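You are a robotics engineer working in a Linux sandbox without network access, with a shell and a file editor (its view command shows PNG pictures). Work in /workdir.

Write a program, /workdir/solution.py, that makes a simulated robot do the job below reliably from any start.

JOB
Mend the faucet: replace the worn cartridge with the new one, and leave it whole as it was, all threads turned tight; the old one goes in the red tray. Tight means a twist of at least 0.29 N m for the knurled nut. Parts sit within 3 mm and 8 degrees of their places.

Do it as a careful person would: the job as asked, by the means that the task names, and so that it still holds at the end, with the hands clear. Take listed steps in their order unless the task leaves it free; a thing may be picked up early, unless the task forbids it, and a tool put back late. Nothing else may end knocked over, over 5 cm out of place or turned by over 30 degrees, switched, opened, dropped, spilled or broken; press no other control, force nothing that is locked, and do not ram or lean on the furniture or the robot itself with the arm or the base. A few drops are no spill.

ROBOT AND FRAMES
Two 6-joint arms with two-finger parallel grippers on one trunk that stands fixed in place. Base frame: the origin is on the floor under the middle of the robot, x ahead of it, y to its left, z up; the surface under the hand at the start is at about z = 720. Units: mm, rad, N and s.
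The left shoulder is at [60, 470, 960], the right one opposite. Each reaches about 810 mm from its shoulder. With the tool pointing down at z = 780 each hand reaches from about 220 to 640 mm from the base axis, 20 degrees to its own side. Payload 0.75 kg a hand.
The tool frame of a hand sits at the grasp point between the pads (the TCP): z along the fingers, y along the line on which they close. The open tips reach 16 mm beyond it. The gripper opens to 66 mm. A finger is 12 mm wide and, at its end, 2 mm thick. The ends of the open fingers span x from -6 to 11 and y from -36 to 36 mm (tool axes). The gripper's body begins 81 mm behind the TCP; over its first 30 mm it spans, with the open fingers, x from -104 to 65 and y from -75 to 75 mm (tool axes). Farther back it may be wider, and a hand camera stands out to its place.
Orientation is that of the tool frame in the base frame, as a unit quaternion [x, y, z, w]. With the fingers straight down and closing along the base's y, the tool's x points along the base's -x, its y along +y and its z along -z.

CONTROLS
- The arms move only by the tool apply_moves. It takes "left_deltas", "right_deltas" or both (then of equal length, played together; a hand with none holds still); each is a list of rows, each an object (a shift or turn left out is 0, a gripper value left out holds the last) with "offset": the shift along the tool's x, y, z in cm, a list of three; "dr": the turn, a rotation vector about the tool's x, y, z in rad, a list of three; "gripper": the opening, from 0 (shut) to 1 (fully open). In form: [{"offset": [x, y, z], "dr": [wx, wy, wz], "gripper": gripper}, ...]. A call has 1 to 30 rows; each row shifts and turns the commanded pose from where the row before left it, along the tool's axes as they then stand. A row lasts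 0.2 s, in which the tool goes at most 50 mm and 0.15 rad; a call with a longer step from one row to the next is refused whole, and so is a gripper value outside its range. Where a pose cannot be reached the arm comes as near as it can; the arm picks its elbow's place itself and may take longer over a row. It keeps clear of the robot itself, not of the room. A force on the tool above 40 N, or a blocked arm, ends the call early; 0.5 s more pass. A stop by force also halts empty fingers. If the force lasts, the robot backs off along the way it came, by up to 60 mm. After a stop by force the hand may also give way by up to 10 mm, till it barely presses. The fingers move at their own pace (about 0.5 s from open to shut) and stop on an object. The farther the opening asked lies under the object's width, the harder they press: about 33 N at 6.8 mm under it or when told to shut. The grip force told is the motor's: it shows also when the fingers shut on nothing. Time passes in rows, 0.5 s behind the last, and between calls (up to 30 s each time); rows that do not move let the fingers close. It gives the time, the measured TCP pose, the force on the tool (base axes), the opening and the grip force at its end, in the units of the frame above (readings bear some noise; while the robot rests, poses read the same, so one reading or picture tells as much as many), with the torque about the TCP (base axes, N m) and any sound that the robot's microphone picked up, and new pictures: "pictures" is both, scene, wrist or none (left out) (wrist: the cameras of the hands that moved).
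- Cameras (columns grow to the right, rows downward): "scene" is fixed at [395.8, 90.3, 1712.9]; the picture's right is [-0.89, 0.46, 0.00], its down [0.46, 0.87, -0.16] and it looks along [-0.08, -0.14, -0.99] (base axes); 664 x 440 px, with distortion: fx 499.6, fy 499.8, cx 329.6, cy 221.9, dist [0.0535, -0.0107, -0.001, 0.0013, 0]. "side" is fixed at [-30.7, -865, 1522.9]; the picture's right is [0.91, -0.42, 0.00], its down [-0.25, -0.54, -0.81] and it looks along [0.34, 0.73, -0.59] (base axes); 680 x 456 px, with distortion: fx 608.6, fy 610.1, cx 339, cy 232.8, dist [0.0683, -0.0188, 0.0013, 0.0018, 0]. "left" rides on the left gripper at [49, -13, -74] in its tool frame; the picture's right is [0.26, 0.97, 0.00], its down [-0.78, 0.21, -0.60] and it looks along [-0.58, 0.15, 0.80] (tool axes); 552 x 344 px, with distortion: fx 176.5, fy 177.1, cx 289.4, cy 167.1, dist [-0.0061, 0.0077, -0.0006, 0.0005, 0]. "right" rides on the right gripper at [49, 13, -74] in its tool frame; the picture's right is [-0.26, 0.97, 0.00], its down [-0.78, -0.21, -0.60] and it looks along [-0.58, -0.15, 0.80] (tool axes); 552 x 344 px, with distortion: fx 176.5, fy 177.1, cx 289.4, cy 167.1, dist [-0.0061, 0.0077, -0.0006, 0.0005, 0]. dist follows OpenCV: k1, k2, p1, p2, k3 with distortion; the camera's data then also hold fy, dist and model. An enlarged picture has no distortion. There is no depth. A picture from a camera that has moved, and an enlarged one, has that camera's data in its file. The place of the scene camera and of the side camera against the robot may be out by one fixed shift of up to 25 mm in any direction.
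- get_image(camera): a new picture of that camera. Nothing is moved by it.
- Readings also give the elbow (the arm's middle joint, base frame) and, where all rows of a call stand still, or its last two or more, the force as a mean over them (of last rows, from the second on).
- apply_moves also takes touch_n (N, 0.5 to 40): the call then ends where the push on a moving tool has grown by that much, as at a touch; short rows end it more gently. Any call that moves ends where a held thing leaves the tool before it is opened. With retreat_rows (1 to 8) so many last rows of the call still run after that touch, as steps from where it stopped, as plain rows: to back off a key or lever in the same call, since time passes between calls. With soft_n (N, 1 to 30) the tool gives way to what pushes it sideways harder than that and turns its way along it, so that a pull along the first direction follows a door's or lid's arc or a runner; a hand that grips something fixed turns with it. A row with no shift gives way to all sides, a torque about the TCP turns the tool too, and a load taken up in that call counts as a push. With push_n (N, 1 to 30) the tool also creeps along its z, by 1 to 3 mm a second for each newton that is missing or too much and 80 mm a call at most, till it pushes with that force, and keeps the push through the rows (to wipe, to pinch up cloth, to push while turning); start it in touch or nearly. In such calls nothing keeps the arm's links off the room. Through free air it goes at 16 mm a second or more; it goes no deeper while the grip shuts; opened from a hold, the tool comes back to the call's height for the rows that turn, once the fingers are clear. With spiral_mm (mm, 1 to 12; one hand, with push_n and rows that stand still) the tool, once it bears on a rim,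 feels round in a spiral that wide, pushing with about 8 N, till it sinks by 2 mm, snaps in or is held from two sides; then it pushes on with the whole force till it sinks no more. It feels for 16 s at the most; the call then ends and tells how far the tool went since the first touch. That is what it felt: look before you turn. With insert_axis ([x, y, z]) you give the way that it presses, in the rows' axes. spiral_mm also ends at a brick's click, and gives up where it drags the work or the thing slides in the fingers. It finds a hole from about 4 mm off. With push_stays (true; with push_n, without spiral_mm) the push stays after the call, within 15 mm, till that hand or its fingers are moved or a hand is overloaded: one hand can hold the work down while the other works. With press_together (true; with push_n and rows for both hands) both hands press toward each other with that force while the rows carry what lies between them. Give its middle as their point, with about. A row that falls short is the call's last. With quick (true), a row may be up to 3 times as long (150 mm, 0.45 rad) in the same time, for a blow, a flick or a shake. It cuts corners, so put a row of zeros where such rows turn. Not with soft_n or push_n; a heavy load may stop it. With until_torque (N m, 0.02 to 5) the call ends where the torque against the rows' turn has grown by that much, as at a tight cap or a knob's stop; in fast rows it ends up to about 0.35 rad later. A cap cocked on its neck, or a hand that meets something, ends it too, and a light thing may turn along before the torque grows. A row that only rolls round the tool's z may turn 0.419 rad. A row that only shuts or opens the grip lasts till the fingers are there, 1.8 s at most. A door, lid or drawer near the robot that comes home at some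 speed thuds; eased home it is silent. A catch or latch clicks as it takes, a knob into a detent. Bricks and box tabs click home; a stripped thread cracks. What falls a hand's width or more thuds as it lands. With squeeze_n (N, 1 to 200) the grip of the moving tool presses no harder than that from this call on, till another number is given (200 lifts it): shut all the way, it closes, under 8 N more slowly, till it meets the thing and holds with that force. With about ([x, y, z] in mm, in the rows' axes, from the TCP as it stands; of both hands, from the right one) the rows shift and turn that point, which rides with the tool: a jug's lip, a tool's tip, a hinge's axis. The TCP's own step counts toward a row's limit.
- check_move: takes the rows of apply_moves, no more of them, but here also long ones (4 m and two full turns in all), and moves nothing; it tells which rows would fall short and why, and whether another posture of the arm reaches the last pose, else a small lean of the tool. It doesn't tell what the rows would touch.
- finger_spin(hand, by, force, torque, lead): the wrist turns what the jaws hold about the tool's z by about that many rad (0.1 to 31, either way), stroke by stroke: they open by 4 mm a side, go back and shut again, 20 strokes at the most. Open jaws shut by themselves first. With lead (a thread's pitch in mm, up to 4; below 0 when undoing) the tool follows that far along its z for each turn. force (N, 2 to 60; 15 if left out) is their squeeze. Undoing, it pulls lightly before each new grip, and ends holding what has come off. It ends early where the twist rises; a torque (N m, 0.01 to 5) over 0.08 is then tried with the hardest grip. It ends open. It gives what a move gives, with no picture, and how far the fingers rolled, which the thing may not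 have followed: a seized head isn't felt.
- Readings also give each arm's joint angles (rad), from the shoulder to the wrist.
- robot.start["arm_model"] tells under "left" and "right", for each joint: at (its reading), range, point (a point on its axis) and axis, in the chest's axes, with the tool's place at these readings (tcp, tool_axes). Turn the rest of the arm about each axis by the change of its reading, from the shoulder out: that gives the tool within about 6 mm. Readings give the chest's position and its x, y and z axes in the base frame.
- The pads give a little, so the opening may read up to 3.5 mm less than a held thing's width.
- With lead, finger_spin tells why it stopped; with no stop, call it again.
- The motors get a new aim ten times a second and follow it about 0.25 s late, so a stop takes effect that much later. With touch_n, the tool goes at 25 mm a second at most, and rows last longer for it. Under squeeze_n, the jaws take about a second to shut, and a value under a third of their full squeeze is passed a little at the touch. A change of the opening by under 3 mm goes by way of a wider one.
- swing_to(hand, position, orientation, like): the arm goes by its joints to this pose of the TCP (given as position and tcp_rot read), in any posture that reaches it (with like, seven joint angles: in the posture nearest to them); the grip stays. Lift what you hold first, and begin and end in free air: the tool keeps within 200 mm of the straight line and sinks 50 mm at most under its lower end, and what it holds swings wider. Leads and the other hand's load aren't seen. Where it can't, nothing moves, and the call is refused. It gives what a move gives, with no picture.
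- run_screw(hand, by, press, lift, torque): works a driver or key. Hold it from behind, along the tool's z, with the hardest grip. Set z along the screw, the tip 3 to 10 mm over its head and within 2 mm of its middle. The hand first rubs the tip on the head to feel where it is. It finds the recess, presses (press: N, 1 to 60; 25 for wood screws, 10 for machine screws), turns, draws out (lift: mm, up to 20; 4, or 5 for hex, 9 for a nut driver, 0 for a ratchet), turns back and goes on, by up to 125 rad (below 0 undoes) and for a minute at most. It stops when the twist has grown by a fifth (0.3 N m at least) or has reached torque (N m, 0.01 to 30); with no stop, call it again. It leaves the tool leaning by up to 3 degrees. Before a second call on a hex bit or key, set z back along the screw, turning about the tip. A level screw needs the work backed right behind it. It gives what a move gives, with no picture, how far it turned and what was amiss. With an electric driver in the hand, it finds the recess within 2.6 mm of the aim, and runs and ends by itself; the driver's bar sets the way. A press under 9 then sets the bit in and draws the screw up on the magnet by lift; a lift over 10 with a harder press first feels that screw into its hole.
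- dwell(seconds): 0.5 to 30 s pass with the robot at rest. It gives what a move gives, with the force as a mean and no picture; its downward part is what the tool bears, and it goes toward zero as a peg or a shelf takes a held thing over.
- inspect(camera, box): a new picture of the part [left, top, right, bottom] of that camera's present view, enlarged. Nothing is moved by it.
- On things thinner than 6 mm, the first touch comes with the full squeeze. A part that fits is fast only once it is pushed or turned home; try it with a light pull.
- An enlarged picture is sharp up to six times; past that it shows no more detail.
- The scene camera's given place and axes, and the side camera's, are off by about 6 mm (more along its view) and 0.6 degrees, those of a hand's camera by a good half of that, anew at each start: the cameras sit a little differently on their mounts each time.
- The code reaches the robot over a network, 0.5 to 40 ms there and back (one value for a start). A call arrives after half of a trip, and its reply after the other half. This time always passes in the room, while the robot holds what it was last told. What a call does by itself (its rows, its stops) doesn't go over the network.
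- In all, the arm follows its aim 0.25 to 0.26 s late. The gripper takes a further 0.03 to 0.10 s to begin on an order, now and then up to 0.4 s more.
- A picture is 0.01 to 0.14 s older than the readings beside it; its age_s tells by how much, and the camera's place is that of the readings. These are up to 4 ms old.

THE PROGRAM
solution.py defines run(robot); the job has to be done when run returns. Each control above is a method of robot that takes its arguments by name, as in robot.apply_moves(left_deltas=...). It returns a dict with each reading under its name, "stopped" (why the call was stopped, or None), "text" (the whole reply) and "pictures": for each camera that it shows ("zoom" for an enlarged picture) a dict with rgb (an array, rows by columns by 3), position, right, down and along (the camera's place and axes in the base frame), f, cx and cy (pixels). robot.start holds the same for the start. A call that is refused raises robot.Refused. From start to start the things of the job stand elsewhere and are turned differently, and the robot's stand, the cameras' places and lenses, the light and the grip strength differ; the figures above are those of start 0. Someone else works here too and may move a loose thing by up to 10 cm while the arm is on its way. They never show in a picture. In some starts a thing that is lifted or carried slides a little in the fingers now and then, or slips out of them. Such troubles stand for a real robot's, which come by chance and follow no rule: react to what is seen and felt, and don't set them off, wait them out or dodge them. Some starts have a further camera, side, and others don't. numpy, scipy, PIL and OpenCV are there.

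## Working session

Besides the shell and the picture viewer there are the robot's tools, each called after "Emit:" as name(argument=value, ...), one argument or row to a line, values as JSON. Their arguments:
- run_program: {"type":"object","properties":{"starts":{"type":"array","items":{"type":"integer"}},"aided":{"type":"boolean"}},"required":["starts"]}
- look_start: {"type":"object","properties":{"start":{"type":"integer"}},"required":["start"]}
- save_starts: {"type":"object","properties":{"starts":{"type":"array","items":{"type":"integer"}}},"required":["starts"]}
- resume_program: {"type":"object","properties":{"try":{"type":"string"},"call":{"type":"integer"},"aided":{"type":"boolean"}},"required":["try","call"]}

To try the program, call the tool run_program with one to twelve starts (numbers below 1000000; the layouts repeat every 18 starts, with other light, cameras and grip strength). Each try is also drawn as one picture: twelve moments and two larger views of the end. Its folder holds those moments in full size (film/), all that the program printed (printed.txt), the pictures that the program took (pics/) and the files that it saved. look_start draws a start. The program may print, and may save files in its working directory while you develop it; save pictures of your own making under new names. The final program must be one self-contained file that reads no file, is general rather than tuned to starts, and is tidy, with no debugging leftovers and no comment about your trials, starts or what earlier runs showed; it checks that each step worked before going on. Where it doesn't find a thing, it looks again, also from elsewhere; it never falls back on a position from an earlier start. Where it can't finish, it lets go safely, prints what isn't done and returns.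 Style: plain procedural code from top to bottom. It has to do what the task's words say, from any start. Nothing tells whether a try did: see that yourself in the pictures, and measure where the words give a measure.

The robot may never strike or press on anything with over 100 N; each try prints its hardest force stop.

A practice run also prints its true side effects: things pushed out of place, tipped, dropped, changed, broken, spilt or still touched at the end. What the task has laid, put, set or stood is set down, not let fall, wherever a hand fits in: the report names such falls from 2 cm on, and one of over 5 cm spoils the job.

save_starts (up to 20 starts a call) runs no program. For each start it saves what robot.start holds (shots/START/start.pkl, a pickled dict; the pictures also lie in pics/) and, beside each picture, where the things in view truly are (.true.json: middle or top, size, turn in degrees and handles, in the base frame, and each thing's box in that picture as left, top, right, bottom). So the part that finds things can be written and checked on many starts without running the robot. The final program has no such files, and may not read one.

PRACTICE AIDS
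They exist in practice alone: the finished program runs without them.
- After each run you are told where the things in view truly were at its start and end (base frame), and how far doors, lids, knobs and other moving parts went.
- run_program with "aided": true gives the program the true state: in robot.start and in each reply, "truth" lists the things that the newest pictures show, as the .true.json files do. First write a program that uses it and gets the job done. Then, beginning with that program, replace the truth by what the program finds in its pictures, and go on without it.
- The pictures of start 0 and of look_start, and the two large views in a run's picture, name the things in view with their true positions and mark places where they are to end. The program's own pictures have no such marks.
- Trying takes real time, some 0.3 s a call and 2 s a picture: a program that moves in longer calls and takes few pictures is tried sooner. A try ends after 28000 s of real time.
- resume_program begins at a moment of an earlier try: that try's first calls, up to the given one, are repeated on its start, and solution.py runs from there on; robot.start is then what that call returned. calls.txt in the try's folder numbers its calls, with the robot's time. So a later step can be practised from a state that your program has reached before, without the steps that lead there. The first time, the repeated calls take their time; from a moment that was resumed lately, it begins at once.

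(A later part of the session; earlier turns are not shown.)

```bash
cd /workdir && cat src/50_seeing.py
```

```text
# ------------------------------------------------------------ keeping track of things

ASKEW = 9 * DEG
FALLEN = 55 * DEG
TILES = [np.array([x, y, TABLE]) for x in (280, 420, 560) for y in range(-560, 561, 140)]


def level(pose, height=0.0):
    """The upright pose that shares with this one the point at a height on its axis."""
    return upright(carry(pose, UP * height) - UP * height, yaw_of(pose))


def stance(thing, height=0.0):
    return thing.pose if tilt_of(thing.pose) > ASKEW else level(thing.pose, height)


def place_of(part):
    return carry(part.pose, part.middle)


def others(*things):
    """The posed shapes of the faucet and the parts, apart from these."""
    return [(each.shape, each.pose) for each in [bot.faucet] + bot.parts
            if each.pose is not None and not any(each is thing for thing in things)]


def screens_for(view, thing):
    """The solids that may hide a thing in a picture."""
    held = view.arm.part
    return others(thing, held) + ([(held.shape, view.tool @ view.arm.held)] if held and held is not thing else [])


def match(view, thing, guesses, spans):
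    """The best fit of the faucet or of a loose part round these guesses."""
    tilt = 0.08 if thing is bot.handle or tilt_of(guesses[0]) > ASKEW else 0.005
    found = fit(view, thing.shape, guesses, spans, [50, 50, 5, tilt, tilt, 0.2], screens_for(view, thing), 5)
    trace_fit(thing.name, view, found, guesses, spans, screens_for(view, thing))  #DBG
    return found


def shows(view, part, found, margin=0.0):
    """Tell whether a fit is clear enough. A cartridge's neck must also be of one colour: blue for the new one only."""
    if part.facings is SQUARE:
        neck = sample(view.image, project(view, carry(found.pose, round_piece([(11, 38)]).corners)[None]))[0]
        dark, bright = np.percentile(neck.mean(1), (10, 90))
        red, _, blue = np.median(neck, axis=0)
        if bright > 6 * dark or (blue > 0.95 * red) != (part is bot.new):
            return False
    return found.quality > part.clarity + margin


def see(view, thing, spans=(4, 4, 3), yaws=(0,), least=0.5):
    """Renew the pose of the faucet or of a loose part; tell whether the picture shows it there."""
    found = match(view, thing, [stance(thing) @ upright((0, 0, 0), yaw * DEG) for yaw in yaws], spans)
    if found.quality < least:
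        return False
    if thing is bot.faucet:
        for part in bot.stack:
            part.pose = found.pose @ inverse(thing.pose) @ part.pose
    thing.pose = found.pose
    return True


def see_faucet(view):
    if not (see(view, bot.faucet, least=0.65) or see(view, bot.faucet, (20, 20, 0), range(-15, 16, 3))):
        raise Mishap('the faucet is no longer where it was')


def see_seated(view, part):
    """Renew the pose of the topmost part; tell whether the picture shows it on the faucet's axis."""
    known = inverse(bot.faucet.pose) @ part.pose
    tilt = 0.05 if part is bot.handle else 0.005
    for low, high in ((known[2, 3], known[2, 3]), (part.seat[2, 3], part.rim)):
        guess = bot.faucet.pose @ upright(UP * (low + high) / 2, yaw_of(known))
        found = fit(view, part.shape, [guess], (1.1, 1.1, (high - low) / 2 + 3), [0.3, 0.3, 5, tilt, tilt, 0.2],
                    screens_for(view, part))
        trace_fit(part.name, view, found, [guess], None, screens_for(view, part))  #DBG
        if shows(view, part, found):
            part.pose = found.pose
            return True
    return False


def see_on_faucet(view, part):
    """Measure the topmost part; return its pose on the faucet."""
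    see_faucet(view)
    if not see_seated(view, part):
        raise Mishap(f'the {part.name} does not sit on the faucet')
    note('   ON', part.name, told(inverse(bot.faucet.pose) @ part.pose))  #DBG
    return inverse(bot.faucet.pose) @ part.pose


def see_held(view):
    """Renew the pose of a part in the fingers, where it can slide and pivot."""
    arm = view.arm
    shape, results = placed(arm.part.shape, arm.held), []
    for span in (4, 12):
        guesses = [view.tool @ frame(axes=turn([0, pivot * DEG, 0])) for pivot in range(-2 * span, 2 * span + 1, 4)]
        results.append(fit(view, shape, guesses, (span, 2.5, span + 1), [5, 0.3, 5, 0.005, 0.1, 0.03],
                           screens_for(view, arm.part), span))
        found = best(results)
        trace_held(view, found, span)  #DBG
        if found.quality > 0.7:
            break
    if found.quality > 0.5:
        arm.held = inverse(view.tool) @ found.pose @ arm.held
    return found.quality > 0.5


def see_lug(view, part):
    """Turn a cartridge's pose by quarter turns so that its lug lies where the picture shows it."""
    poses = [part.pose @ upright((0, 0, 0), quarter * np.pi / 2) for quarter in range(4)]
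    scores = []
    for pose in poses:
        edge = outline(view, part.shape[-1:], pose, [(part.shape[:-1], pose)], 1.5)
        scores.append(find_edges(view, edge, pose, 2)[1].sum() / (len(edge.points) + 3) if len(edge.points) else 0)
    part.pose = poses[np.argmax(scores)]
    note('    lug', np.array(scores) * 10, told(part.pose))  #DBG
    return max(scores) > sorted(scores)[-2] + 0.1


def look_down(arm, place, radius, height=CRUISE, facing=0.0):
    """Go above a place and take a picture of what lies round it."""
    go(arm, downward((*place[:2], height), heading(arm, place) + facing))
    return look(arm, box_round(arm, place, radius))


def find_faucet():
    """Renew the faucet's pose, looking from farther and farther off; return a close picture of it."""
    for span, least in ((6, 0.65), (25, 0.65), (110, 0.55), (110, 0.45)):
        view = look_down(worker(), bot.faucet.pose[:3, 3] + UP * 50, 100 + span, CRUISE + span - 6)
        if see(view, bot.faucet, (span, span, 1.6), grid([span / 3], 5)[:, 0], least):
            view = look_down(worker(), bot.faucet.pose[:3, 3] + UP * 50, 106)
            if see(view, bot.faucet, (8, 8, 3), least=least):
                return view
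    raise Mishap('the faucet is out of sight')


def rests(part, place, tilt):
    """The poses in which a part, tipped by so many degrees, rests on the table with its middle over a place."""
    yaws = [0] if part.facings is ROUND and tilt % 180 == 0 else range(0, 360, 6 if part is bot.handle else 12)
    tipped = frame(axes=turn([0, tilt * DEG, 0]) @ (part.seat[:3, :3] if tilt else np.eye(3))) @ frame(-part.middle)
    height = TABLE - carry(tipped, part.shape[0].corners)[:, 2].min()
    return [upright((*place[:2], height), yaw * DEG) @ tipped for yaw in yaws]


def leaning(part, pose, most):
    """The poses that lean from this one by up to so many degrees to any side, about the part's middle."""
    return [pose @ frame(part.middle, turn(tilt * DEG)) @ frame(-part.middle)
            for tilt in grid((most, most, 0), 12.5) if length(tilt) < most + 7]


def sight_part(part, place, span, tilts=(0,)):
    """Tell whether a part rests within span of a place at one of these tilts, and renew its pose if so."""
    radius = 95 if part is bot.handle else 50
    view = look_down(nearest_arm(place), np.r_[place[:2], TABLE + 20], radius + span, CRUISE + span)
    edge_maps(view)[:] *= cv2.pyrDown(uncovered(view, others(part, bot.faucet)))
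    results = [match(view, part, rests(part, place, tilt), (span, span, 0)) for tilt in tilts]
    for facing in (0.0, 1.5, -1.5):
        if best(results).quality < 0.5:
            return False
        place = carry(best(results).pose, part.middle)
        view = look_down(nearest_arm(place), place + UP * 12, radius, facing=facing)
        results = [match(view, part, rests(part, place, tilt), (8, 8, 8)) for tilt in tilts]
        if best(results).quality < part.clarity + 0.05:
            tipped = match(view, part, leaning(part, best(results).pose, 25), (8, 8, 8))
            results += [tipped] if tipped.quality > best(results).quality + 0.1 else []
        found = best(results)
        if any(length((pose[:3, 3] - place)[:2]) < 25 for _, pose in others(part)):
            return False
        if found.quality > 0.62 and shows(view, part, found, -0.05):
            part.pose = found.pose
            if part.facings is not SQUARE or tilt_of(part.pose) > ASKEW or see_lug(view, part):
                return True
    return False


def sight_on_faucet(part):
    """Tell whether a part sits on the faucet's axis or hangs askew on its top, and renew its pose if so."""
    view = find_faucet()
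    bot.stack = [other for other in bot.stack if other is not part]
    if see_seated(view, part):
        bot.stack.append(part)
        return True
    perch = bot.faucet.pose @ upright(UP * (part.rim + 3), yaw_of(part.pose) - yaw_of(bot.faucet.pose))
    found = match(view, part, leaning(part, perch, 38), (18, 18, 14))
    if not shows(view, part, found, 0.04):
        return False
    part.pose = found.pose
    return True


def find_part(part):
    """Renew the pose of a part, wherever it has got to."""
    note('== find', part.name, bot.reply['t'])  #DBG
    place = place_of(part)
    if length((place - bot.faucet.pose[:3, 3])[:2]) < 45 and sight_on_faucet(part):
        return
    tilts = (0,) if part is bot.ring else (0, 90) if part.facings is SQUARE else (0, 180)
    areas = [(place, 15), (place, 105)] + [(tile, 80) for tile in sorted(TILES, key=lambda tile: length(tile - place))]
    if not any(sight_part(part, middle, span, tilts) for middle, span in areas):
        raise Lost(f'the {part.name} was not found')


def find_tray():
    """Renew the pose of the middle of the red tray's floor."""
    def confirm(place):
        go(nearest_arm(place), downward((*place[:2], CRUISE + 130), heading(nearest_arm(place), place)))
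        places = patches(look(nearest_arm(place), WIDE_BOX), red_coloured, 10, 130 * 160)
        bot.tray = upright(places[0] + UP * 4) if places else None
        note('   tray', place, places)  #DBG
        return bool(places)

    search('red tray', red_coloured, 10, 130 * 160, confirm)
```

```bash
cd /workdir && cat src/55_handling.py
```

```text
# ------------------------------------------------------------------ handling parts

HANDY = 45.0


def facing_out(arm, part, pose):
    """A round part may stand at any yaw: take the one that suits the arm."""
    if part.facings is not ROUND or tilt_of(pose) > ASKEW:
        return pose
    return pose @ upright((0, 0, 0), heading(arm, pose[:3, 3]) - yaw_of(pose))


def tool_for(arm, pose):
    """The tool's pose that brings the held part to a pose."""
    return facing_out(arm, arm.part, pose) @ inverse(arm.held)


def hold_at(part, facing, lean):
    """The tool's pose in a part's frame, from its yaw and its lean about the closing line in degrees."""
    touch = (part.grip - 16.7 + part.top) / 2
    height = touch if abs(lean * DEG) < FALLEN else part.middle[2] / 2
    return downward(UP * height, facing * DEG) @ frame(axes=turn([0, lean * DEG, 0])) @ frame((-2.5, 0, touch - part.grip))


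def awkwardness(arm, tool):
    """What it costs that a pose is near the end of the arm's reach or of its wrist's roll."""
    return max(0, 28 - slack(arm, tool)) + 500 * (abs(wrap(heading(arm, carry(tool, arm.wrist)) - yaw_of(tool))) > 2.7)


def choose_hold(arm, part, goals):
    """The cheapest hold on a part that is to go to these goals, clear of all else, and what it costs."""
    stand = facing_out(arm, part, stance(part, part.grip))
    fallen = tilt_of(stand) > FALLEN
    facings = part.facings if not fallen else (0, 180) if part is bot.handle else ROUND
    hand = fingers(opening_for(part), 3.0, 98.0)[:2] + [block((-114, 75), (-85, 85), (-200, -71))]
    obstacles = [carry(pose, each.corners) for shape, pose in others(part) for each in shape]
    obstacles = np.concatenate(obstacles + [grid((0, 660, 0), 10) + PLATFORM_EDGE])
    options = []
    for facing in facings:
        for lean in range(-180, 180, 3) if fallen else range(-24, 25):
            hold = hold_at(part, facing, lean)
            cost = max(180 - tilt_of(stand @ hold) / DEG, 0 if fallen else abs(lean))
            if cost > 45:
                continue
            cost += awkwardness(arm, raised(stand @ hold, 20))
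            cost += 8 * abs(wrap((facing - facings[0]) * DEG)) * (tilt_of(stand) < ASKEW)
            for goal in goals:
                cost += awkwardness(arm, facing_out(arm, part, goal) @ hold_at(part, facing * (facings is not ROUND), lean))
            if stand[2, 3] < TABLE + 60:
                points = carry(inverse(stand @ hold), obstacles)
                cost += 3 * sum(max(0, -(points @ each.faces[:, :3].T + each.faces[:, 3]).max(1).min()) for each in hand)
            options.append((cost, hold))
    return min(options, key=lambda option: option[0])


def opening_for(part):
    return 60 if tilt_of(part.pose) > FALLEN and part.facings is SQUARE else min(66, part.width + 22)


def grasp(arm, part, hold):
    """Lower the open fingers round a part, looking on the way, and shut them."""
    def goal(height):
        return raised(facing_out(arm, part, stance(part, part.grip)) @ hold, height)

    def check(spans):
        view = look(arm)
        if part in bot.stack:
            see_on_faucet(view, part)
        elif not see(view, part, spans):
            raise Mishap(f'the {part.name} is no longer where it was')

    go(arm, goal(0), opening_for(part))
    travel(arm, goal(max(0, part.top - part.grip) + 32), 16)
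    check((8, 8, 6))
    settle(arm, goal(20), 2.5)
    creep(arm, goal(8), -2.0, 6.0)
    check((3, 3, 3))
    if creep(arm, goal(1.5), -2.0, 2.0) > 3:
        raise Mishap(f'the fingers do not get down round the {part.name}')
    settle(arm, goal(0), 0.8, 3.0)
    shut_on(arm, part)


def shut_on(arm, part):
    set_fingers(arm, 0)
    held = inverse(tool_pose(arm)) @ part.pose
    by_body = part.facings is SQUARE and tilt_of(held) < np.pi - FALLEN
    if abs(arm.width - (35 if by_body else part.width)) > 2.5:
        raise Mishap(f'the fingers missed the {part.name}')
    arm.part, arm.held = part, held @ upright((0, 0, 0), yaw_of(inverse(held)) * (part.facings is ROUND))


def let_go(arm):
    part, arm.part = arm.part, None
    part.pose = tool_pose(arm) @ arm.held
    relax(arm)
    set_fingers(arm, arm.width + 16)


def lift(arm, height, force=6.0):
    """Draw the tool straight up; tell whether it got there."""
    return creep(arm, raised(tool_pose(arm), height), force, 4.0) < 1


def held_height(arm):
    """How far the held part's foot is above the faucet's."""
    return carry(inverse(bot.faucet.pose) @ tool_pose(arm), arm.held[:3, 3])[2]


def draw_off(arm):
    """Lift the held part off the faucet, till it is clear of the cartridge's stem."""
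    part = arm.part
    for force in (7.0, 10.0, 14.0):
        if lift(arm, part.rim + 3 - held_height(arm), force):
            break
        wiggle(arm, 4.0, 2 * DEG)
    else:
        raise Mishap(f'the {part.name} does not come off')
    if part is not bot.stack[0]:
        lift(arm, 146 - held_height(arm))
    bot.stack.remove(part)


def pick_up(arm, part, hold):
    note('== pick_up', arm.name, part.name, bot.reply['t'], told(inverse(hold)))  #DBG
    if part is bot.nut and part in bot.stack:
        undo_nut(arm)
    else:
        grasp(arm, part, hold)
    if part in bot.stack:
        draw_off(arm)
    elif tilt_of(part.pose) > ASKEW:
        lift(arm, 30)
    rise(arm)
    see_held(look(arm))


def room_for(part):
    """For each cell, how much room the fingers would have round the part if it stood there."""
    room = ndimage.distance_transform_edt(np.pad(bot.bare, 1))[1:-1, 1:-1] * CELL
    bulks = [(carry(bot.faucet.pose, (0, along, 0)), size - part.grip) for along, size in ((0, 125), (110, 70), (180, 70))]
    for place, size in bulks + [(pose[:3, 3], 30) for _, pose in others(part)]:
        room = np.minimum(room, length(CELLS - place[:2]) - size)
    if part is bot.handle:
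        room = np.minimum(room, ndimage.shift(room, -60 / CELL * bot.faucet.pose[:2, 1], order=1) + 15)
    return room


def survey(arm):
    for index in range(len(LOOKOUTS)):
        go(arm, lookout(arm, index))
        map_table(look(arm, WIDE_BOX))


def resting(arm, place):
    """The pose in which to leave the held part at a place: upright, unless it was picked up lying."""
    pose = downward(place, heading(arm, place)) @ arm.held
    if tilt_of(pose) < FALLEN:
        return upright(place, yaw_of(bot.faucet.pose))
    return raised(pose, TABLE - carry(pose, arm.part.shape[0].corners)[:, 2].min())


def free_spot(arm, shared):
    """Carry the held part to a bare place, which both arms reach if it is shared and only this one if not."""
    own, other = [length(CELLS - each.shoulder[:2]) for each in (arm, other_arm(arm))]
    allowed = (np.maximum(own, other) < 590) if shared else (own > 270) & (own < 520) & (other > 625)
    allowed &= CELLS[..., 0] > PLATFORM_EDGE[0] + (95 if arm.part.grip < 50 else 55)
    reach = np.maximum(own, other) - 80 if shared else own
    effort = 8 * np.maximum(0, reach - 470) + (reach if shared else length(CELLS - bot.faucet.pose[:2, 3]))
    for _ in range(6):
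        room = room_for(arm.part)
        merit = np.where(allowed & (room > 42), np.minimum(room, 80) - 0.08 * effort, -np.inf)
        cell = np.unravel_index(merit.argmax(), room.shape)
        note('   spot', CELLS[cell], room[cell]); keep('bare', bot.bare.copy(), room, CELLS[cell])  #DBG
        if not allowed[cell]:
            survey(arm)
            continue
        spot = resting(arm, np.r_[CELLS[cell], TABLE])
        go(arm, tool_for(arm, raised(spot, 220)))
        map_table(look(arm, WIDE_BOX))
        if room_for(arm.part)[cell] > max(40, min(room[cell], 80) - 15):
            return spot
    raise Mishap(f'there is no free place for the {arm.part.name}')


def hover(arm, spot):
    """Bring the held part just above a spot."""
    go(arm, tool_for(arm, spot))
    see_held(look(arm))
    travel(arm, tool_for(arm, raised(spot, 25)), 16)


def put_down(arm, spot):
    """Lower the held part until it stands, and leave it there."""
    note('== put_down', arm.name, arm.part.name, bot.reply['t'], told(spot))  #DBG
    part = arm.part
    see_held(look(arm))
    settle(arm, tool_for(arm, raised(spot, 20)), 4.0)
    if not 1 < creep(arm, tool_for(arm, raised(spot, -18)), -1.5) < 30:
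        raise Mishap(f'the {part.name} found no level ground')
    let_go(arm)
    if tilt_of(part.pose) < FALLEN:
        part.pose = level(part.pose)
    see(look(arm), part)
    lift(arm, part.top - part.grip + 20)
    rise(arm)


def park(arm, shared=False):
    spot = free_spot(arm, shared)
    hover(arm, spot)
    put_down(arm, spot)


def home_in(arm, pose, pace, opening=None):
    """Travel to a pose in which the hand's weight may make the wrist hang, and make up for that."""
    travel(arm, pose, pace, opening)
    for _ in range(4):
        error = difference(pose, tool_pose(arm))
        note('      home', error * [1, 1, 1, 57, 57, 57], arm.joints)  #DBG
        if length(error[:3]) < 2.5 and length(error[3:]) < 0.03:
            break
        send(arm, np.linspace(arm.aim, arm.aim + 0.8 * (joints_for(arm, pose, arm.joints) - arm.joints), 4)[1:])


def back_off(arm):
    set_fingers(arm, 66)
    travel(arm, tool_pose(arm) @ frame(-UP * 70), 10)


def pass_over(giver):
    """Hold a fallen part's top toward the other hand, which takes it from that side."""
    note('== pass_over', giver.name, bot.reply['t'])  #DBG
    part, taker = giver.part, other_arm(giver)

    def twisted(arm, tool):
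        joints = joints_for(arm, tool)
        return abs(joints[3]) + 0.5 * abs(joints[5]) + 10 * max(0, joints[4] - 1.9) + 10 * max(0, 0.3 - joints[4])

    meeting = frame(MEETING, turn([giver.side * np.pi / 2, 0, 0]))
    offers = [meeting @ upright(-part.middle, spin * DEG) @ inverse(giver.held) for spin in range(0, 360, 10)]
    offer = min(offers, key=lambda tool: twisted(giver, tool) + 20 * tool[2, 2] * (part.facings is SQUARE))
    go(giver, downward(MEETING, heading(giver, MEETING)))
    home_in(giver, offer, 25)
    see_held(look(giver))
    part.pose = tool_pose(giver) @ giver.held
    for distance, spans, yaws in ((110, None, None), (60, (14, 14, 10), range(-45, 45, 15)), (30, (5, 5, 5), [0])):
        holds = [hold_at(part, facing, 0) for facing in (SQUARE if part.facings is SQUARE else (90, -90))]
        hold = min(holds, key=lambda each: twisted(taker, part.pose @ each) + 2 * (part.pose @ each)[2, 0])
        home_in(taker, part.pose @ raised(hold, distance), distance / 4, 66)
        if spans and not see(look(taker), part, spans, yaws if part.facings is SQUARE else [0], 0.45):
            raise Mishap(f'the {taker.name} hand does not see the {part.name} in the other one')
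    home_in(taker, part.pose @ hold, 6)
    shut_on(taker, part)
    giver.part = None
    back_off(giver)
    taker.held = inverse(hold) @ upright((0, 0, 0), yaw_of(hold) * (part.facings is ROUND))
    go(taker, downward(MEETING, heading(taker, MEETING)))
    see_held(look(taker))


def fetch(arm, part, goals):
    """Get a part into this hand, fit for these goals. If it lies badly or out of reach, first stand it elsewhere."""
    for moves in range(4):
        find_part(part)
        cost, hold = choose_hold(arm, part, goals)
        note('   hold cost', cost)  #DBG
        mover = nearest_arm(place_of(part))
        on_top = part.pose[2, 3] > TABLE + 60
        if (mover is arm and part in bot.stack) if on_top else cost < HANDY * (1 + moves) and tilt_of(part.pose) < ASKEW:
            return pick_up(arm, part, hold)
        pick_up(mover, part, choose_hold(mover, part, [raised(bot.faucet.pose, part.rim + 20)] if on_top else [])[1])
        if tilt_of(part.pose) > FALLEN:
            pass_over(mover)
            mover = other_arm(mover)
        park(mover, shared=mover is not arm)
    raise Mishap(f'the {part.name} does not stay where it is put')
```

```bash
cd /workdir && cat src/60_job.py; cat src/dbg.py; cat x_inject.py
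```

```text
# ------------------------------------------------------------------------ the nut

PITCH = 1.5
THREAD = 4.5
TIGHT = 0.5


def roll_to(arm, angle):
    """Roll the last joint to an angle, counted clockwise from the middle of its range."""
    for step in (0.25, 0.15, 0.1):
        if not roll(arm, angle + arm.side * arm.aim[5], step):
            return
    raise Mishap(f'the {arm.name} hand is blocked')


def nut_pose(arm, height=0.0):
    """The tool's pose, at its present yaw, that puts the last joint's axis on the nut's."""
    place = bot.nut.pose[:3, 3] + UP * (bot.nut.grip + height + arm.fix[2, 3])
    return downward(place, yaw_of(tool_pose(arm) @ inverse(arm.fix))) @ arm.fix


def regrip_nut(arm, angle):
    """Roll the open fingers to an angle, centre them on the nut and shut them; return the nut's turn from its seat."""
    roll_to(arm, angle)
    height = see_on_faucet(look(arm), bot.nut)[2, 3]
    settle(arm, nut_pose(arm), 0.7, 4.0, 8)
    shut_on(arm, bot.nut)
    relax(arm)
    return (height - bot.nut.seat[2, 3]) / PITCH * 2 * np.pi


def undo_nut(arm):
    """Unscrew the nut, no farther than it takes, and end holding it."""
    limit = arm.roll_limit - 0.2
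    go(arm, downward(bot.nut.pose[:3, 3], heading(arm, bot.nut.pose[:3, 3])), 62)
    travel(arm, nut_pose(arm, 45), 16)
    see_on_faucet(look(arm), bot.nut)
    settle(arm, nut_pose(arm, 35), 2.5)
    creep(arm, nut_pose(arm, 4), -2.0, 6.0)
    for _ in range(8):
        free = limit - max(0.0, THREAD / PITCH * 2 * np.pi - regrip_nut(arm, limit)) - 1.2
        for angle in np.arange(free, -limit, -0.8):
            roll_to(arm, angle)
            if lift(arm, 6, 3.0):
                return
            relax(arm)
        if free <= -limit:
            roll_to(arm, -limit)
        let_go(arm)
    raise Mishap('the nut does not come off')


def twist(arm):
    return abs(bot.reply[arm.name + '_wrist_torque'][2])


def tighten_nut(arm):
    """Screw the nut down, the last bit in small steps, until it resists the wanted twist."""
    note('== tighten', bot.reply['t'])  #DBG
    limit = arm.roll_limit - 0.2
    for _ in range(8):
        left = regrip_nut(arm, -limit)
        creep(arm, raised(tool_pose(arm), -5), -0.5)
        stopped = roll(arm, np.clip(left - 1.0, 0.1, 2 * limit - 0.3), step=0.2, until_torque=0.3)
        firm = 0
        while ('torque' in (stopped or '') or left < 2 * limit) and firm < 2 and -arm.side * arm.aim[5] < limit:
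            roll(arm, np.interp(twist(arm), [0.15, TIGHT], [8, 1]) * DEG)
            firm = firm + 1 if twist(arm) > TIGHT else 0
        reached = twist(arm)
        let_go(arm)
        if firm == 2:
            print(f'The nut holds against {reached:.2f} N m.')
            return
    raise Mishap('the nut does not get tight')


# ------------------------------------------------------------------------ the job

def lower_onto_faucet(arm, depth):
    """Line the held part up by sight, then let it feel its way down till its foot is at this height."""
    part = arm.part
    note('== lower', arm.name, part.name, bot.reply['t'])  #DBG

    def goal(height):
        return tool_for(arm, bot.faucet.pose @ frame(UP * height))

    def measure():
        view = look(arm)
        if not see_held(view):
            raise Mishap(f'the {part.name} is askew in the fingers')
        see_faucet(view)

    def sink(force):
        creep(arm, raised(tool_pose(arm), depth - 1 - held_height(arm)), -force, 2.5)
        return held_height(arm)

    go(arm, goal(0))
    measure()
    clear = 152 if bot.stack else part.rim + 14
    travel(arm, goal(clear + 5), 12)
    settle(arm, goal(clear), 1.5)
    bot.stack.append(part)
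    creep(arm, goal(part.rim + 10), -1.0, 5.0)
    for _ in range(4):
        measure()
        for height in (6, 3.5):
            creep(arm, goal(part.rim + height), -0.5, 1.5)
            settle(arm, goal(part.rim + height), 0.45, tries=5)
        creep(arm, goal(part.rim - 2), -0.3, 1.5)
        for size in (3, 5, 6, 0):
            if sink(0.5) < part.rim - 3 and sink(3.0) < depth + 1.5:
                return
            note('   feel', size, told(inverse(bot.faucet.pose) @ tool_pose(arm) @ arm.held))  #DBG
            if size:
                wiggle(arm, size, size * DEG)
        lift(arm, part.rim + 7 - held_height(arm), 7.0)
    raise Mishap(f'the {part.name} did not go into its place')


def check_seat(arm, part, above=0.0):
    """Make sure by sight that a part sits at its place on the faucet, or so far above it."""
    pose = see_on_faucet(look(arm), part)
    off = abs(pose[2, 3] - part.seat[2, 3] - above)
    if off > (1.3 if part.facings is ROUND else 2.4) or part.facings is not ROUND and abs(yaw_of(pose)) > 6.5 * DEG:
        raise Mishap(f'the {part.name} does not sit right')


def put_on(part):
    find_faucet()
    arm = worker()
    fetch(arm, part, [raised(bot.faucet.pose, part.rim + 20)])
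    lower_onto_faucet(arm, part.seat[2, 3] + THREAD * (part is bot.nut or part is bot.dome))
    creep(arm, raised(tool_pose(arm), -10), -7.0 if part is bot.dome or part is bot.handle else -2.0, 4.0)
    note('   pressed', told(inverse(bot.faucet.pose) @ tool_pose(arm) @ arm.held))  #DBG
    let_go(arm)
    if part is bot.nut:
        check_seat(arm, part, THREAD)
        tighten_nut(arm)
    lift(arm, part.top - part.grip + 22)
    check_seat(arm, part)


def take_off(part):
    find_faucet()
    fetch(worker(), part, [raised(bot.faucet.pose, part.rim + 20)])
    park(worker())


def over_tray(arm):
    colours, shown = from_above(look(arm, WIDE_BOX), 4)
    near = shown & (length(CELLS - bot.tray[:2, 3]) < 42)
    note('   over tray', near.sum(), red_coloured(colours[near], None).mean())  #DBG
    return near.sum() > 50 and red_coloured(colours[near], None).mean() > 0.9


def in_tray(part):
    find_tray()
    find_part(part)
    return length((place_of(part) - bot.tray[:3, 3])[:2]) < 45


def discard(part):
    find_tray()
    arm = nearest_arm(bot.tray[:3, 3])
    fetch(arm, part, [])
    hover(arm, bot.tray)
    if not over_tray(arm):
        raise Mishap('the red tray is no longer where it was')
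    put_down(arm, bot.tray)
    if not in_tray(part):
        raise Mishap(f'the {part.name} is not in the red tray')


def check_tray(part):
    if not in_tray(part):
        discard(part)


def take_stock(spare):
    """Find the faucet, the spare part and the free places on the table."""
    search('faucet', plate_coloured, 12, 130 * 150, study_faucet)
    search(spare.name, blue_coloured, 40, 38 * 38, lambda place: sight_part(spare, place, 25, (0, 90)))
    survey(worker())


def clear_hands():
    """Leave what is held where it is safe, and take the hands up."""
    for arm in sorted(bot.arms, key=lambda arm: arm.part is not None):
        if arm.part in bot.stack and held_height(arm) > arm.part.rim - 3:
            draw_off(arm)
        if arm.part in bot.stack:
            let_go(arm)
        elif arm.part:
            park(arm)
        if tilt_of(tool_pose(arm)) < np.pi - FALLEN:
            back_off(arm)
        elif tool_pose(arm)[2, 3] < CRUISE - 30:
            relax(arm)
            set_fingers(arm, arm.width + 16 * (bot.reply[arm.name + '_grip_force'] > 5))
            lift(arm, 28)
            rise(arm)


def persist(step, *arguments):
    """Do a step; after a mishap, clear the hands and take it up again. Tell whether it is done."""
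    for attempt in range(5):
        try:
            if attempt:
                clear_hands()
            step(*arguments)
            return True
        except (Mishap, bot.robot.Refused) as mishap:
            note('MISHAP', mishap, traceback.format_exc())  #DBG
            print(f'Setback: {mishap}.')
            if isinstance(mishap, Lost):
                break
    return False


def withdraw():
    clear_hands()
    for arm in sorted(bot.arms, key=lambda arm: tool_pose(arm)[2, 3]):
        rest(arm)


def run(robot):
    keep('start', robot.start)  #DBG
    start_up(robot)
    covers = [bot.ring, bot.nut, bot.dome, bot.handle]
    steps = [(take_stock, bot.new, 'find the faucet and the {}')]
    steps += [(take_off, part, 'take the {} off') for part in covers[::-1]]
    steps += [(discard, bot.worn, 'put the {} in the red tray')]
    steps += [(put_on, part, 'fit the {}') for part in [bot.new] + covers]
    steps += [(check_tray, bot.worn, 'make sure that the {} is in the red tray')]
    while steps and persist(*steps[0][:2]):
        steps.pop(0)
    if not persist(withdraw):
        print('The hands may not be clear.')
    if steps:
        print('Not done: ' + '; '.join(text.format(part.name) for _, part, text in steps) + '.')
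    else:
        print('The faucet is mended and the worn cartridge is in the red tray.')
import pickle, time, json, sys, traceback, os  #DBG
np.set_printoptions(suppress=True, linewidth=220, precision=2)  #DBG
LOG = open('log.txt', 'a', buffering=1) if 'runs' in os.getcwd() or 'workdir' not in os.getcwd() else sys.stdout  #DBG
def note(*a):  #DBG
    print(*[round(float(x), 2) if isinstance(x, (float, np.floating)) else '[' + ' '.join(f'{v:.1f}' if x.dtype.kind == 'f' else str(v) for v in x) + ']' if isinstance(x, np.ndarray) and x.ndim == 1 else x for x in a], file=LOG)  #DBG
def trace(arm, aims, opening, options, before):  #DBG
    r = bot.reply; h = arm.name  #DBG
    note('        .', r['t'], h[0], len(aims), tool_pose(arm)[:3, 3].round(1), 'dq', (arm.joints - before[0]) * 1e3, 'lag', ((arm.joints - arm.aim) * 1e3).round().astype(int), 'F', np.round(r[h + '_contact_force']).astype(int), r[h + '_wrist_torque'][2], 'w', r[h + '_width'], r[h + '_grip_force'], options or '', ('HEARD ' + str(r['heard'])) if r.get('heard') else '', ('STOP ' + r['stopped']) if r['stopped'] else '', {k: v for k, v in r.items() if not k.startswith(('left_', 'right_', 'chest')) and 'allow a turn' not in k and k not in ('t', 'text', 'pictures', 'truth', 'stopped', 'heard')} or '')  #DBG
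    keep('moves', r['t'], h, len(aims), before, arm.joints, arm.aim, r[h + '_contact_force'] + r[h + '_wrist_torque'], getattr(bot, 'step', None), [f.name for f in traceback.extract_stack()[-7:-2]]); bot.step = None  #DBG
def keep(name, *a):  #DBG
    if LOG is not sys.stdout:  #DBG
        with open(name + '.pkl', 'ab') as f: pickle.dump(a, f)  #DBG
def told(pose):  #DBG
    return np.r_[pose[:3, 3], pose[:2, 2] / DEG, yaw_of(pose) / DEG]  #DBG
def trace_view(view, reply):  #DBG
    bot.shots = view.number = getattr(bot, 'shots', 0) + 1; bot.truth = {t['name']: t for t in reply.get('truth') or []}  #DBG
    keep('views', view.number, cv2.imencode('.png', view.image.astype(np.uint8))[1], {k: v for k, v in vars(view).items() if k not in ('image', 'arm')}, view.arm.name, view.arm.width, bot.truth, [f.name for f in traceback.extract_stack()[-6:-2]])  #DBG
def trace_fit(name, view, found, *args):  #DBG
    t = [t for n, t in getattr(bot, 'truth', {}).items() if name in n and 'centre' in t and 'leaf' not in n and (name != 'faucet' or 'handle' not in n)]  #DBG
    note('    see', view.number, name, 'q', found.quality, told(found.pose), *(('TRUE', t[0]['centre'], t[0]['yaw'], t[0]['tilt'], t[0]['foot_top_z']) if t else ()))  #DBG
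    keep('fits', view.number, name, found, args)  #DBG
def trace_held(view, found, span):  #DBG
    arm = view.arm; note('    held', view.number, arm.part.name, 'q', found.quality, difference(inverse(view.tool) @ found.pose, np.eye(4)) * [1, 1, 1, 57, 57, 57], 'span', span)  #DBG
    if found.quality: trace_fit(arm.part.name, view, SimpleNamespace(**{**vars(found), 'pose': found.pose @ arm.held, 'edge': SimpleNamespace(**{**vars(found.edge), 'points': carry(inverse(arm.held), found.edge.points)})}), [view.tool @ arm.held], 'held', screens_for(view, arm.part))  #DBG


_send, _persist, _pick_up = send, persist, pick_up
DEV = SimpleNamespace(armed=None, count=0, rng=None, fresh=False, chance=0.6)


def save_state():
    state = {k: v for k, v in vars(bot).items() if k != 'robot'}
    pickle.dump((state, DEV.count), open(f"state_{bot.reply['t']:.0f}.pkl", 'wb'))
    note('STATE', bot.reply['t'])


def true_of(part):
    T = {}
    for cam in ('scene', 'left', 'right'):
        for t in bot.robot.get_image(camera=cam).get('truth') or []: T[t['name']] = t
    t = [t for n, t in T.items() if part.name in n and 'centre' in t]
    return (t[0]['centre'], t[0]['tilt']) if t else None


def pick_up(arm, part, hold):
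    DEV.rng = DEV.rng or np.random.default_rng(int(abs(arm.offsets[0]) * 1e9))
    if DEV.fresh and DEV.rng.random() < DEV.chance:
        DEV.armed = (part, part.pose[:3, 3].copy(), DEV.rng.choice([DEV.rng.uniform(50, 130), DEV.rng.uniform(100, 330)]))
    DEV.fresh = False
    _pick_up(arm, part, hold)


def send(arm, aims, opening=None, **options):
    if DEV.armed and arm.part is DEV.armed[0]:
        far = [length((tool_pose(arm, a) @ arm.held)[:3, 3] - DEV.armed[1]) > DEV.armed[2] for a in aims]
        if any(far):
            DEV.armed = None
            _send(arm, aims[:far.index(True) + 1], opening, **options)
            part, arm.part = arm.part, None
            _send(arm, [arm.aim], arm.width + 4)
            _send(arm, [arm.aim], 0)
            part.pose = tool_pose(arm) @ arm.held
            bot.robot.dwell(seconds=3)
            t = true_of(part)
            take_readings(bot.robot.dwell(seconds=0.5))
            print('DROP', part.name[:6], round(bot.reply['t']), part.pose[:3, 3].round(), t)
            note('DROP', part.name, t)
            save_state()
            raise Mishap('x')
    elif DEV.armed and DEV.armed[0].pose is not None and length(DEV.armed[0].pose[:3, 3] - DEV.armed[1]) > 40:
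        DEV.armed = None
    return _send(arm, aims, opening, **options)


def persist(step, *arguments):
    DEV.count += 1
    if DEV.count != getattr(DEV, 'skip', DEV.count) and step is not withdraw: return True
    DEV.fresh = DEV.count != getattr(DEV, 'skip', 0)
    return _persist(step, *arguments)


_print = print
def print(*a, **k):
    if a and a[0] != 'Setback: x.': _print(*a, **k)


_start_up = start_up
def start_up(robot):
    if robot.start['t'] < 1: return _start_up(robot)
    import glob
    for f in sorted(glob.glob(f"/workdir/runs/*/state_{robot.start['t']:.0f}.pkl"))[::-1]:
        state, DEV.skip = pickle.load(open(f, 'rb'))
        if length(np.array(state['reply']['right_position']) - robot.start['right_position']) < 2: break
    else: raise Exception('no state')
    vars(bot).update(state, robot=robot)
    for part in bot.parts: part.facings = ROUND if part.facings == ROUND else SQUARE if part.facings == SQUARE else part.facings
    first = pickle.load(open(os.path.dirname(f) + '/start.pkl', 'rb'))[0]
    pickle.dump((first,), open('start.pkl', 'wb'))
    robot.start['pictures'] = first['pictures']
```

```bash
cd /workdir && cat src/40_survey.py src/45_calibrate.py; cat g7.py; cat g6.py; cat lab.py; cat ovc.py; ls runs | tail -30
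```

```text
# ---------------------------------------------------------- the table from above

CELL = 3.0
CELLS = np.stack(np.meshgrid(np.arange(160, 720, CELL), np.arange(-660, 660, CELL), indexing='ij'), -1)


def from_above(view, height):
    """The picture laid onto a level plane: the cells' colours and which of them it shows."""
    pixels = project(view, np.dstack([CELLS, np.full(CELLS.shape[:2], TABLE + height)]))
    clear = uncovered(view, [(view.arm.part.shape, view.tool @ view.arm.held)] if view.arm.part else [])
    near = length(CELLS - view.pose[:2, 3]) < 1.1 * (view.pose[2, 3] - TABLE)
    shown = near & within(view, pixels) & (sample(clear, pixels) > 0.99)
    return cv2.GaussianBlur(sample(view.image, pixels), (0, 0), 0.7) + 4, shown


def plate_coloured(colours, wood):
    red, green, blue = np.moveaxis(colours, -1, 0)
    return (red < 0.7 * wood[0]) & (blue > 0.9 * red) & (green < 0.58 * (red + blue))


def red_coloured(colours, wood):
    return (colours[..., 0] > 1.8 * colours[..., 1]) & (colours[..., 1] < 1.4 * colours[..., 2])


def blue_coloured(colours, wood):
    tint = colours / wood
    return ndimage.binary_closing(tint[..., 2] > 1.85 * tint[..., 0], iterations=2)


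def patches(view, coloured, height, area):
    """The places of the patches of a colour that have about this area, the likeliest first."""
    colours, shown = from_above(view, height)
    mask = ndimage.binary_opening(coloured(colours, np.median(colours[shown], axis=0)) & shown)
    labels, count = ndimage.label(mask)
    found = []
    for label in range(1, count + 1):
        middle, size, _ = cv2.minAreaRect(CELLS[labels == label].astype(np.float32))
        miss = np.abs(np.log((np.array(size) + CELL) / np.sqrt(area))).max()
        if miss < 0.65:
            found.append((miss, middle))
    return [np.r_[middle, TABLE] for _, middle in sorted(found)]


def map_table(view):
    """Note which of the cells in view are bare table."""
    colours, shown = from_above(view, 0)
    logs = np.log(colours)
    slope = np.hypot(*np.gradient(logs, axis=(0, 1))).max(-1)
    smooth = shown & (slope < np.clip(4 * np.median(slope[shown]), 0.05, 0.07))
    inner = smooth & (length(CELLS - view.pose[:2, 3]) < 250) & (CELLS[..., 0] > 240) & (np.abs(CELLS[..., 1]) < 500)
    if inner.any():
        change = logs - np.median(logs[inner], axis=0)
        wooden = (np.ptp(change, axis=-1) < 0.2) & (np.abs(change.mean(-1)) < 0.55)
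        other = ndimage.binary_opening(shown & ~(smooth & wooden), np.ones((2, 2)))
        bot.bare[shown] = ~other[shown]


# ----------------------------------------------- getting to know the arms and the faucet

def start_up(robot):
    """Take both arms to their lookouts and find each camera's place against its own fingers."""
    bot.robot, bot.reply = robot, robot.start
    bot.arms = [make_arm('right'), make_arm('left')]
    bot.bare = np.zeros(CELLS.shape[:2], bool)
    take_readings(robot.start)
    make_things()
    for arm in bot.arms:
        tool = frame(robot.start[arm.name + '_position'], chain(arm, arm.joints)[0][:3, :3])
        arm.mount = arm.given_mount = inverse(tool) @ camera_pose(robot.start['pictures'][arm.name])
        arm.aim = arm.joints - np.mean(play(arm), axis=0)
    for arm in bot.arms:
        travel(arm, lookout(arm, 0))
        mounts = []
        for opening in (30, 48, 66):
            set_fingers(arm, opening)
            view = look(arm, FINGER_BOX)
            view.screens = []
            found = fit(view, fingers(arm.width, 0.0, 38.0), [view.tool], (10, 10, 10), [3, 3, 3] + [0.001] * 3)
            mounts.append(inverse(found.pose) @ view.pose)
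            note('mount', arm.name, found.quality, (mounts[-1] - arm.mount)[:3, 3])  #DBG
        arm.mount = frame(np.median(mounts, axis=0)[:3, 3], mounts[1][:3, :3])


def whole_faucet():
    return sum([placed(part.shape, part.seat) for part in bot.stack[-2:]], bot.faucet.shape)


def vantage(arm, place, lean, yaw, height):
    """A pose in which the fingers point at a faucet at this place, leant further where the reach asks for it."""
    out = heading(arm, place)
    while True:
        pose = upright(place + UP * 100, out) @ frame(axes=turn([0, -lean, 0])) @ downward(UP * height / np.cos(lean), yaw)
        if slack(arm, pose) > 25 or lean > 40 * DEG:
            return pose
        lean += DEG


def sight_faucet(view, place, yaw, span):
    """Fit the faucet, within span of a place, to a picture whose camera pose may be far off."""
    shape, doubt, yaws = whole_faucet(), [30, 30, 30, 0.05, 0.05, 0.1], [yaw]
    if yaw is None:
        guesses = [upright(place, each * DEG) for each in range(0, 180, 5)]
        yaws = yaw_of(fit(view, shape[:1], guesses, (50, 50, 0), doubt).pose) + np.arange(4) * np.pi / 2
    results = []
    for each in yaws:
        guesses = [upright(place, each + change * span / 400) for change in (0, -1, 1)]
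        plate = fit(view, shape[:1], guesses, (span, span, span), doubt, [(shape[1:], guesses[0])])
        guesses = [plate.pose @ frame(axes=turn(tilt * DEG)) for tilt in grid((span / 4.5, span / 4.5, 0), 2.0)]
        results.append(fit(view, shape, guesses, (4, 4, 0), doubt))
        note('   plate', plate.quality, told(plate.pose)); trace_fit('faucet', view, results[-1])  #DBG
    return best(results)


def calibrate(sightings, view, found):
    """Add a sighting; fit the joints' offsets, the hands' seats and the faucet's place to all of them."""
    noise = np.linalg.inv(found.certainty + 1e-6 * np.eye(6)) + np.diag([0.04] * 3 + [2e-6] * 3)
    sightings.append((view, inverse(view.tool) @ found.pose, np.linalg.cholesky(np.linalg.inv(noise)).T))
    spread = np.array([0.04] * 6 + [1.5, 1.5, 3.0] + [0.01] * 3)

    def misses(values):
        bot.faucet.pose = upright((*found.pose[:2, 3] + values[:2], TABLE), yaw_of(found.pose) + values[2] / 100)
        for arm, own in zip(bot.arms, values[3:].reshape(2, 12) * spread):
            arm.offsets, arm.fix = own[:6], frame(own[6:9], turn(own[9:]))
        return np.concatenate([weight @ difference(tool_pose(each.arm, each.joints) @ seen, bot.faucet.pose)
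                               for each, seen, weight in sightings] + [values[3:]])

    values = least_squares(misses, np.zeros(27), diff_step=None, max_nfev=8).x
    note('  calibrated', length(misses(values)[:-24].reshape(-1, 6)), told(bot.faucet.pose), view.arm.offsets / DEG, view.arm.fix[:3, 3], turn_vector(view.arm.fix[:3, :3]) / DEG)  #DBG
    return length(misses(values)[:-24].reshape(-1, 6)).max()


def study_faucet(place):
    """Look at a likely faucet from several sides with both hands; tell whether the sightings agree."""
    near = nearest_arm(place)
    far = other_arm(near)
    distant = [(0, 0.0, 210), (20, 0.8, 190), (20, -0.8, 140)]
    close = [(0, -2.1, 125), (0, 2.1, 115), (0, 0.0, 105)]
    sightings, yaw = [], None
    for arm, tour in ((near, distant[:1]), (far, distant), (near, distant[1:] + close)):
        for lean, facing, height in tour:
            go(arm, vantage(arm, place, lean * DEG, facing, height))
            view = look(arm)
            found = sight_faucet(view, place, yaw, max(10, 40 - 14 * sum(each[0].arm is arm for each in sightings)))
            if found.quality > 0.62 and calibrate(sightings, view, found) > 15 or not sightings:
                return False
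            place, yaw = bot.faucet.pose[:3, 3], yaw_of(bot.faucet.pose)
    for part in bot.stack:
        part.pose = bot.faucet.pose @ part.seat
    return len(sightings) >= 7 and sum(each[0].arm is far for each in sightings) >= 2


def search(name, coloured, height, area, confirm):
    """Look over the table from one lookout after another, until confirm accepts a patch of this colour."""
    for index in list(range(len(LOOKOUTS))) * 2:
        for arm in bot.arms:
            go(arm, lookout(arm, index))
            if any(confirm(place) for place in patches(look(arm, WIDE_BOX), coloured, height, area)[:2]):
                return
    raise Lost(f'the {name} was not found')


from lab import *
import glob,itertools
R={}
for d in sorted(glob.glob('runs/02[6-9]_start*')+glob.glob('runs/03*_start*')):
    V,get=views(d)
    for (n,name),F in itertools.groupby(kept(d+'/fits.pkl'),lambda x:x[:2]):
        F=list(F)
        if 'sight_part' not in V[n][5] or name not in('handle','nut','dome') or len(F)<2 or F[0][3][1][2]!=8: continue
        t=[t for k,t in V[n][4].items() if name in k]
        p=[x for x in bot.parts if x.name==name][0]
        if not t or length((t[0]['centre']-carry(F[0][2].pose,p.middle))[:2])>(45 if name=='handle' else 20): k='none'
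        else: k=int(round(t[0]['tilt']/45)*45)
        row=[F[0][2].quality,F[1][2].quality,F[0][2].quality-F[1][2].quality]
        if name=='handle':
            v=get(n); c=[np.median(sample(v.image,project(v,carry(F[0][2].pose,(x.corners+x.corners.mean(0))/2))[None])[0],0) for x in p.shape[2:4]]
            row.append(np.log(c[0][0]/c[0][2]*c[1][2]/c[1][0]))
        R.setdefault((name,k),[]).append(row)
for k,r in sorted(R.items(),key=str): print(k,len(r),*np.percentile(r,[0,50,100],axis=0).T.round(2))
from lab import *
import glob
R={}
for d in sorted(glob.glob('runs/02[79]_start*')):
    V,get=views(d); done=set()
    for n,name,f,args in kept(d+'/fits.pkl'):
        if 'cartridge' in name and f.quality>.5 and tilt_of(f.pose)<.3 and n not in done:
            t=V[n][4].get(name); ok=t is not None and length(t['centre']-carry(f.pose,UP*38))<20
            if not ok: continue
            done.add(n); v=get(n); old=cartridge_shape(); new=old[:-1]+[block((-4.3,4.3),(-4.3,4.3),[76])]+old[-1:]; row=[]
            kind='held' if args[1]=='held' else 'seat' if args[1] is None else 'table' if len(args[0])==1 else 'search'
            for sh in (old,new):
                if kind=='held':
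                    held=inverse(v.tool)@args[0][0]; g=fit(v,placed(sh,held),[v.tool @ frame(axes=turn([0, p * DEG, 0])) for p in range(-8,9,4)],(4,2.5,5),[5,.3,5,.005,.1,.03],args[2],4); g.pose=g.pose@held
                elif kind=='seat': g=fit(v,sh,args[0],(1.1,1.1,4),[.3,.3,5,.005,.005,.2],args[2])
                else: g=fit(v,sh,args[0] if kind=='table' or sh is old else [args[0][0]@upright((0,0,0),y*DEG) for y in range(0,360,12)],np.minimum(args[1],15),[50,50,5,.005,.005,.2],args[2],5)
                row+=[g.quality,(yaw_of(g.pose)/DEG-t['yaw']-90+45)%90-45,carry(g.pose,UP*38)[2]-t['centre'][2]]
            R.setdefault((name[:4],kind),[]).append(row)
for k,r in R.items():
    r=np.array(r); print(k,len(r))
    for o in (0,3): print('   ',*np.percentile(r[:,o:o+3],[0,10,50,90,100],axis=0).T.round(2))
from dev import *
import build
exec(compile(build.source(),'SRC','exec'))
open('/workdir/v/SRC.py','w').write(build.source())
def setup(s):
    st=s if isinstance(s,dict) else pickle.load(open(f'/workdir/shots/{s}/start.pkl','rb'))
    bot.reply=st; bot.sounds=""; bot.arms=[make_arm(n) for n in('left','right')]; take_readings(st)
    for a in bot.arms: a.mount=a.nominal=inverse(chain(a,a.joints)[0])@camera_pose(st['pictures'][a.name])
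    return {a.name:a for a in bot.arms}
def viewof(p,a,w=66):
    a.joints=solve(a,camera_pose(p)@inverse(a.nominal)); a.width=w; tool=tool_pose(a)
    return SimpleNamespace(image=np.asarray(p['rgb'],np.float32),focal=p['f'],arm=a,joints=a.joints,centre=np.array([p['cx'],p['cy']]),tool=tool,pose=tool@a.mount,screens=[(fingers(w,1.2),tool)],maps=None)
def overlay(v,items,scale=2,gamma=.7,crop=False):
    im=cv2.resize((255*(v.image[:,:,::-1]/255)**gamma).astype(np.uint8),None,fx=scale,fy=scale,interpolation=cv2.INTER_CUBIC)
    A=[]
    for it in items:
        if isinstance(it,tuple): e=outline(v,it[0],it[1]); pose=it[1]; hits=np.zeros(len(e.points))-1
        elif it.quality==0: continue
        else: e,pose,hits=it.edge,it.pose,it.hits
        U=(project(v,carry(pose,e.points))+.5)*scale-.5; A+=list(U)
        for u,h in zip(U,hits): cv2.circle(im,tuple((u*8).round().astype(int)),9,(255,255,0) if h<0 else (0,255,0) if h>.5 else (0,0,255),-1,cv2.LINE_AA,3)
    if crop and A:
        a=np.maximum(np.min(A,0)-20,0).astype(int); b=(np.max(A,0)+20).astype(int); im=im[a[1]:b[1],a[0]:b[0]]
    return im
def hulldist(v,shape,pose,owners,targets):
    out=np.zeros(len(owners))
    for i in np.unique(owners):
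        px=project(v,carry(pose,shape[i].corners)).clip(-2000,2500); loop=cv2.convexHull(px.astype(np.float32),returnPoints=False)[:,0]
        a=px[loop]; d=np.roll(a,-1,0)-a; ok=length(d)>.02; n=unit(d)[:,::-1]*[1,-1]; k=owners==i
        out[k]=(targets[k]@n[ok].T-(a*n).sum(1)[ok]).max(1)
    return out
def calibrate(groups,P,sig,reaches,verbose=True):
    """groups: list of dict(x=6vec, doubt, obs=[(view, shapefn(P), base, screensfn or None)]); P dict"""
    K=list(sig); P0=dict(P); ex=lambda x:frame(x[:3],turn(x[3:]))
    for reach in reaches:
        H=np.diag([1/sig[k]**2 for k in K]); b=H@np.array([P0[k]-P[k] for k in K]); back=[]; cache={}
        def S(fn,k):
            if (fn,k) not in cache: cache[fn,k]=fn({**P,k:P[k]+sig[k]*.01} if k else P)
            return cache[fn,k]
        for g in groups:
            Js=[];rs=[]; g['res']=[]
            for v,fn,base in g['obs']:
                sh=S(fn,None); pose=base@ex(g['x']); e=outline(v,sh,pose,g.get('screens',())); t,st=find_edges(v,e,pose,reach)
                r=hulldist(v,sh,pose,e.owners,t); w=np.sqrt(st/(1+(r/(.3*reach))**2))
                J=[(hulldist(v,sh,base@ex(g['x']+d),e.owners,t)-r)/d.sum() for d in np.diag([.01]*3+[1e-4]*3)]
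                for k in K:
                    s2=S(fn,k); ch=np.isin(e.owners,[i for i in range(len(sh)) if not np.array_equal(sh[i].corners,s2[i].corners)]); c=np.zeros(len(r))
                    if ch.any(): c[ch]=(hulldist(v,s2,pose,e.owners[ch],t[ch])-r[ch])/(sig[k]*.01)
                    J.append(c)
                Js.append(np.array(J).T*w[:,None]); rs.append(r*w); hits=np.minimum(1,2*st)*np.exp(-.5*r**2)
                g['res'].append(SimpleNamespace(pose=pose,edge=e,hits=hits,quality=hits.mean(),miss=r,strength=st))
            J=np.concatenate(Js); r=np.concatenate(rs); A=J[:,:6];B=J[:,6:]; W=np.diag(1/np.array(g['doubt'],float)**2)
            Ai=np.linalg.inv(A.T@A+W); C=A.T@B; ga=-A.T@r-W@g['x']
            H+=B.T@B-C.T@Ai@C; b+=-B.T@r-C.T@Ai@ga; back.append((Ai,C,ga))
        d=np.linalg.solve(H,b)
        for g,(Ai,C,ga) in zip(groups,back): g['x']=g['x']+Ai@(ga-C@d)
        for k,x in zip(K,d): P[k]+=x
        if verbose: print(reach,round(np.mean([r.quality for g in groups for r in g['res']]),3),end=' | ',flush=True)
    sd=np.sqrt(np.diag(np.linalg.inv(H))); print('\n',', '.join(f'{k}={P[k]:.2f}({s:.2f})' for k,s in zip(K,sd))); return P

def views(d):
    A=setup(kept(d+'/start.pkl')[0][0]); make_things(); V={}
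    for n,png,f,h,w,truth,stack in kept(d+'/views.pkl'):
        V[n]=(png,f,h,w,truth,stack)
    def get(n):
        png,f,h,w,truth,stack=V[n]; A[h].width=w
        return SimpleNamespace(image=cv2.imdecode(png,1).astype(np.float32),arm=A[h],truth=truth,stack=stack,**f)
    return V,get
from lab import *
import sys
# ovc.py run start:view,view ...   cropped overlay of the best fit made in these views
ims=[];L=[]
for a in sys.argv[2:]:
    s,ns=a.split(':'); d=f'runs/{sys.argv[1]}_start{s}'; V,get=views(d); F=kept(d+'/fits.pkl')
    for n in map(float,ns.split(',')):
        f=[x for x in F if x[0]==int(n) and x[1]!="faucet"]; f=f[round(n%1*10)-1] if n%1 else max(f,key=lambda x:x[2].quality); n=int(n); im=overlay(get(n),[f[2]],scale=3,crop=True); k=400/max(im.shape[:2]); im=cv2.resize(im,None,fx=k,fy=k,interpolation=cv2.INTER_AREA); o=np.zeros((402,402,3),np.uint8); o[:im.shape[0],:im.shape[1]]=im; ims.append(o); L.append(f'{s}:{n} {f[1][:4]} {f[2].quality:.2f}')
mont(ims,min(4,len(ims)),'v/a.png',.85,L)
025_start48
025_start52
026_start54
026_start65
026_start66
026_start70
027_start54
027_start55
027_start56
027_start62
027_start65
027_start70
028_start57
028_start58
028_start59
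028_start60
028_start61
028_start66
029_start59
030_start58
031_start57
031_start60
031_start63
031_start64
031_start67
031_start68
031_start69
031_start71
031_start83
031_start88
```

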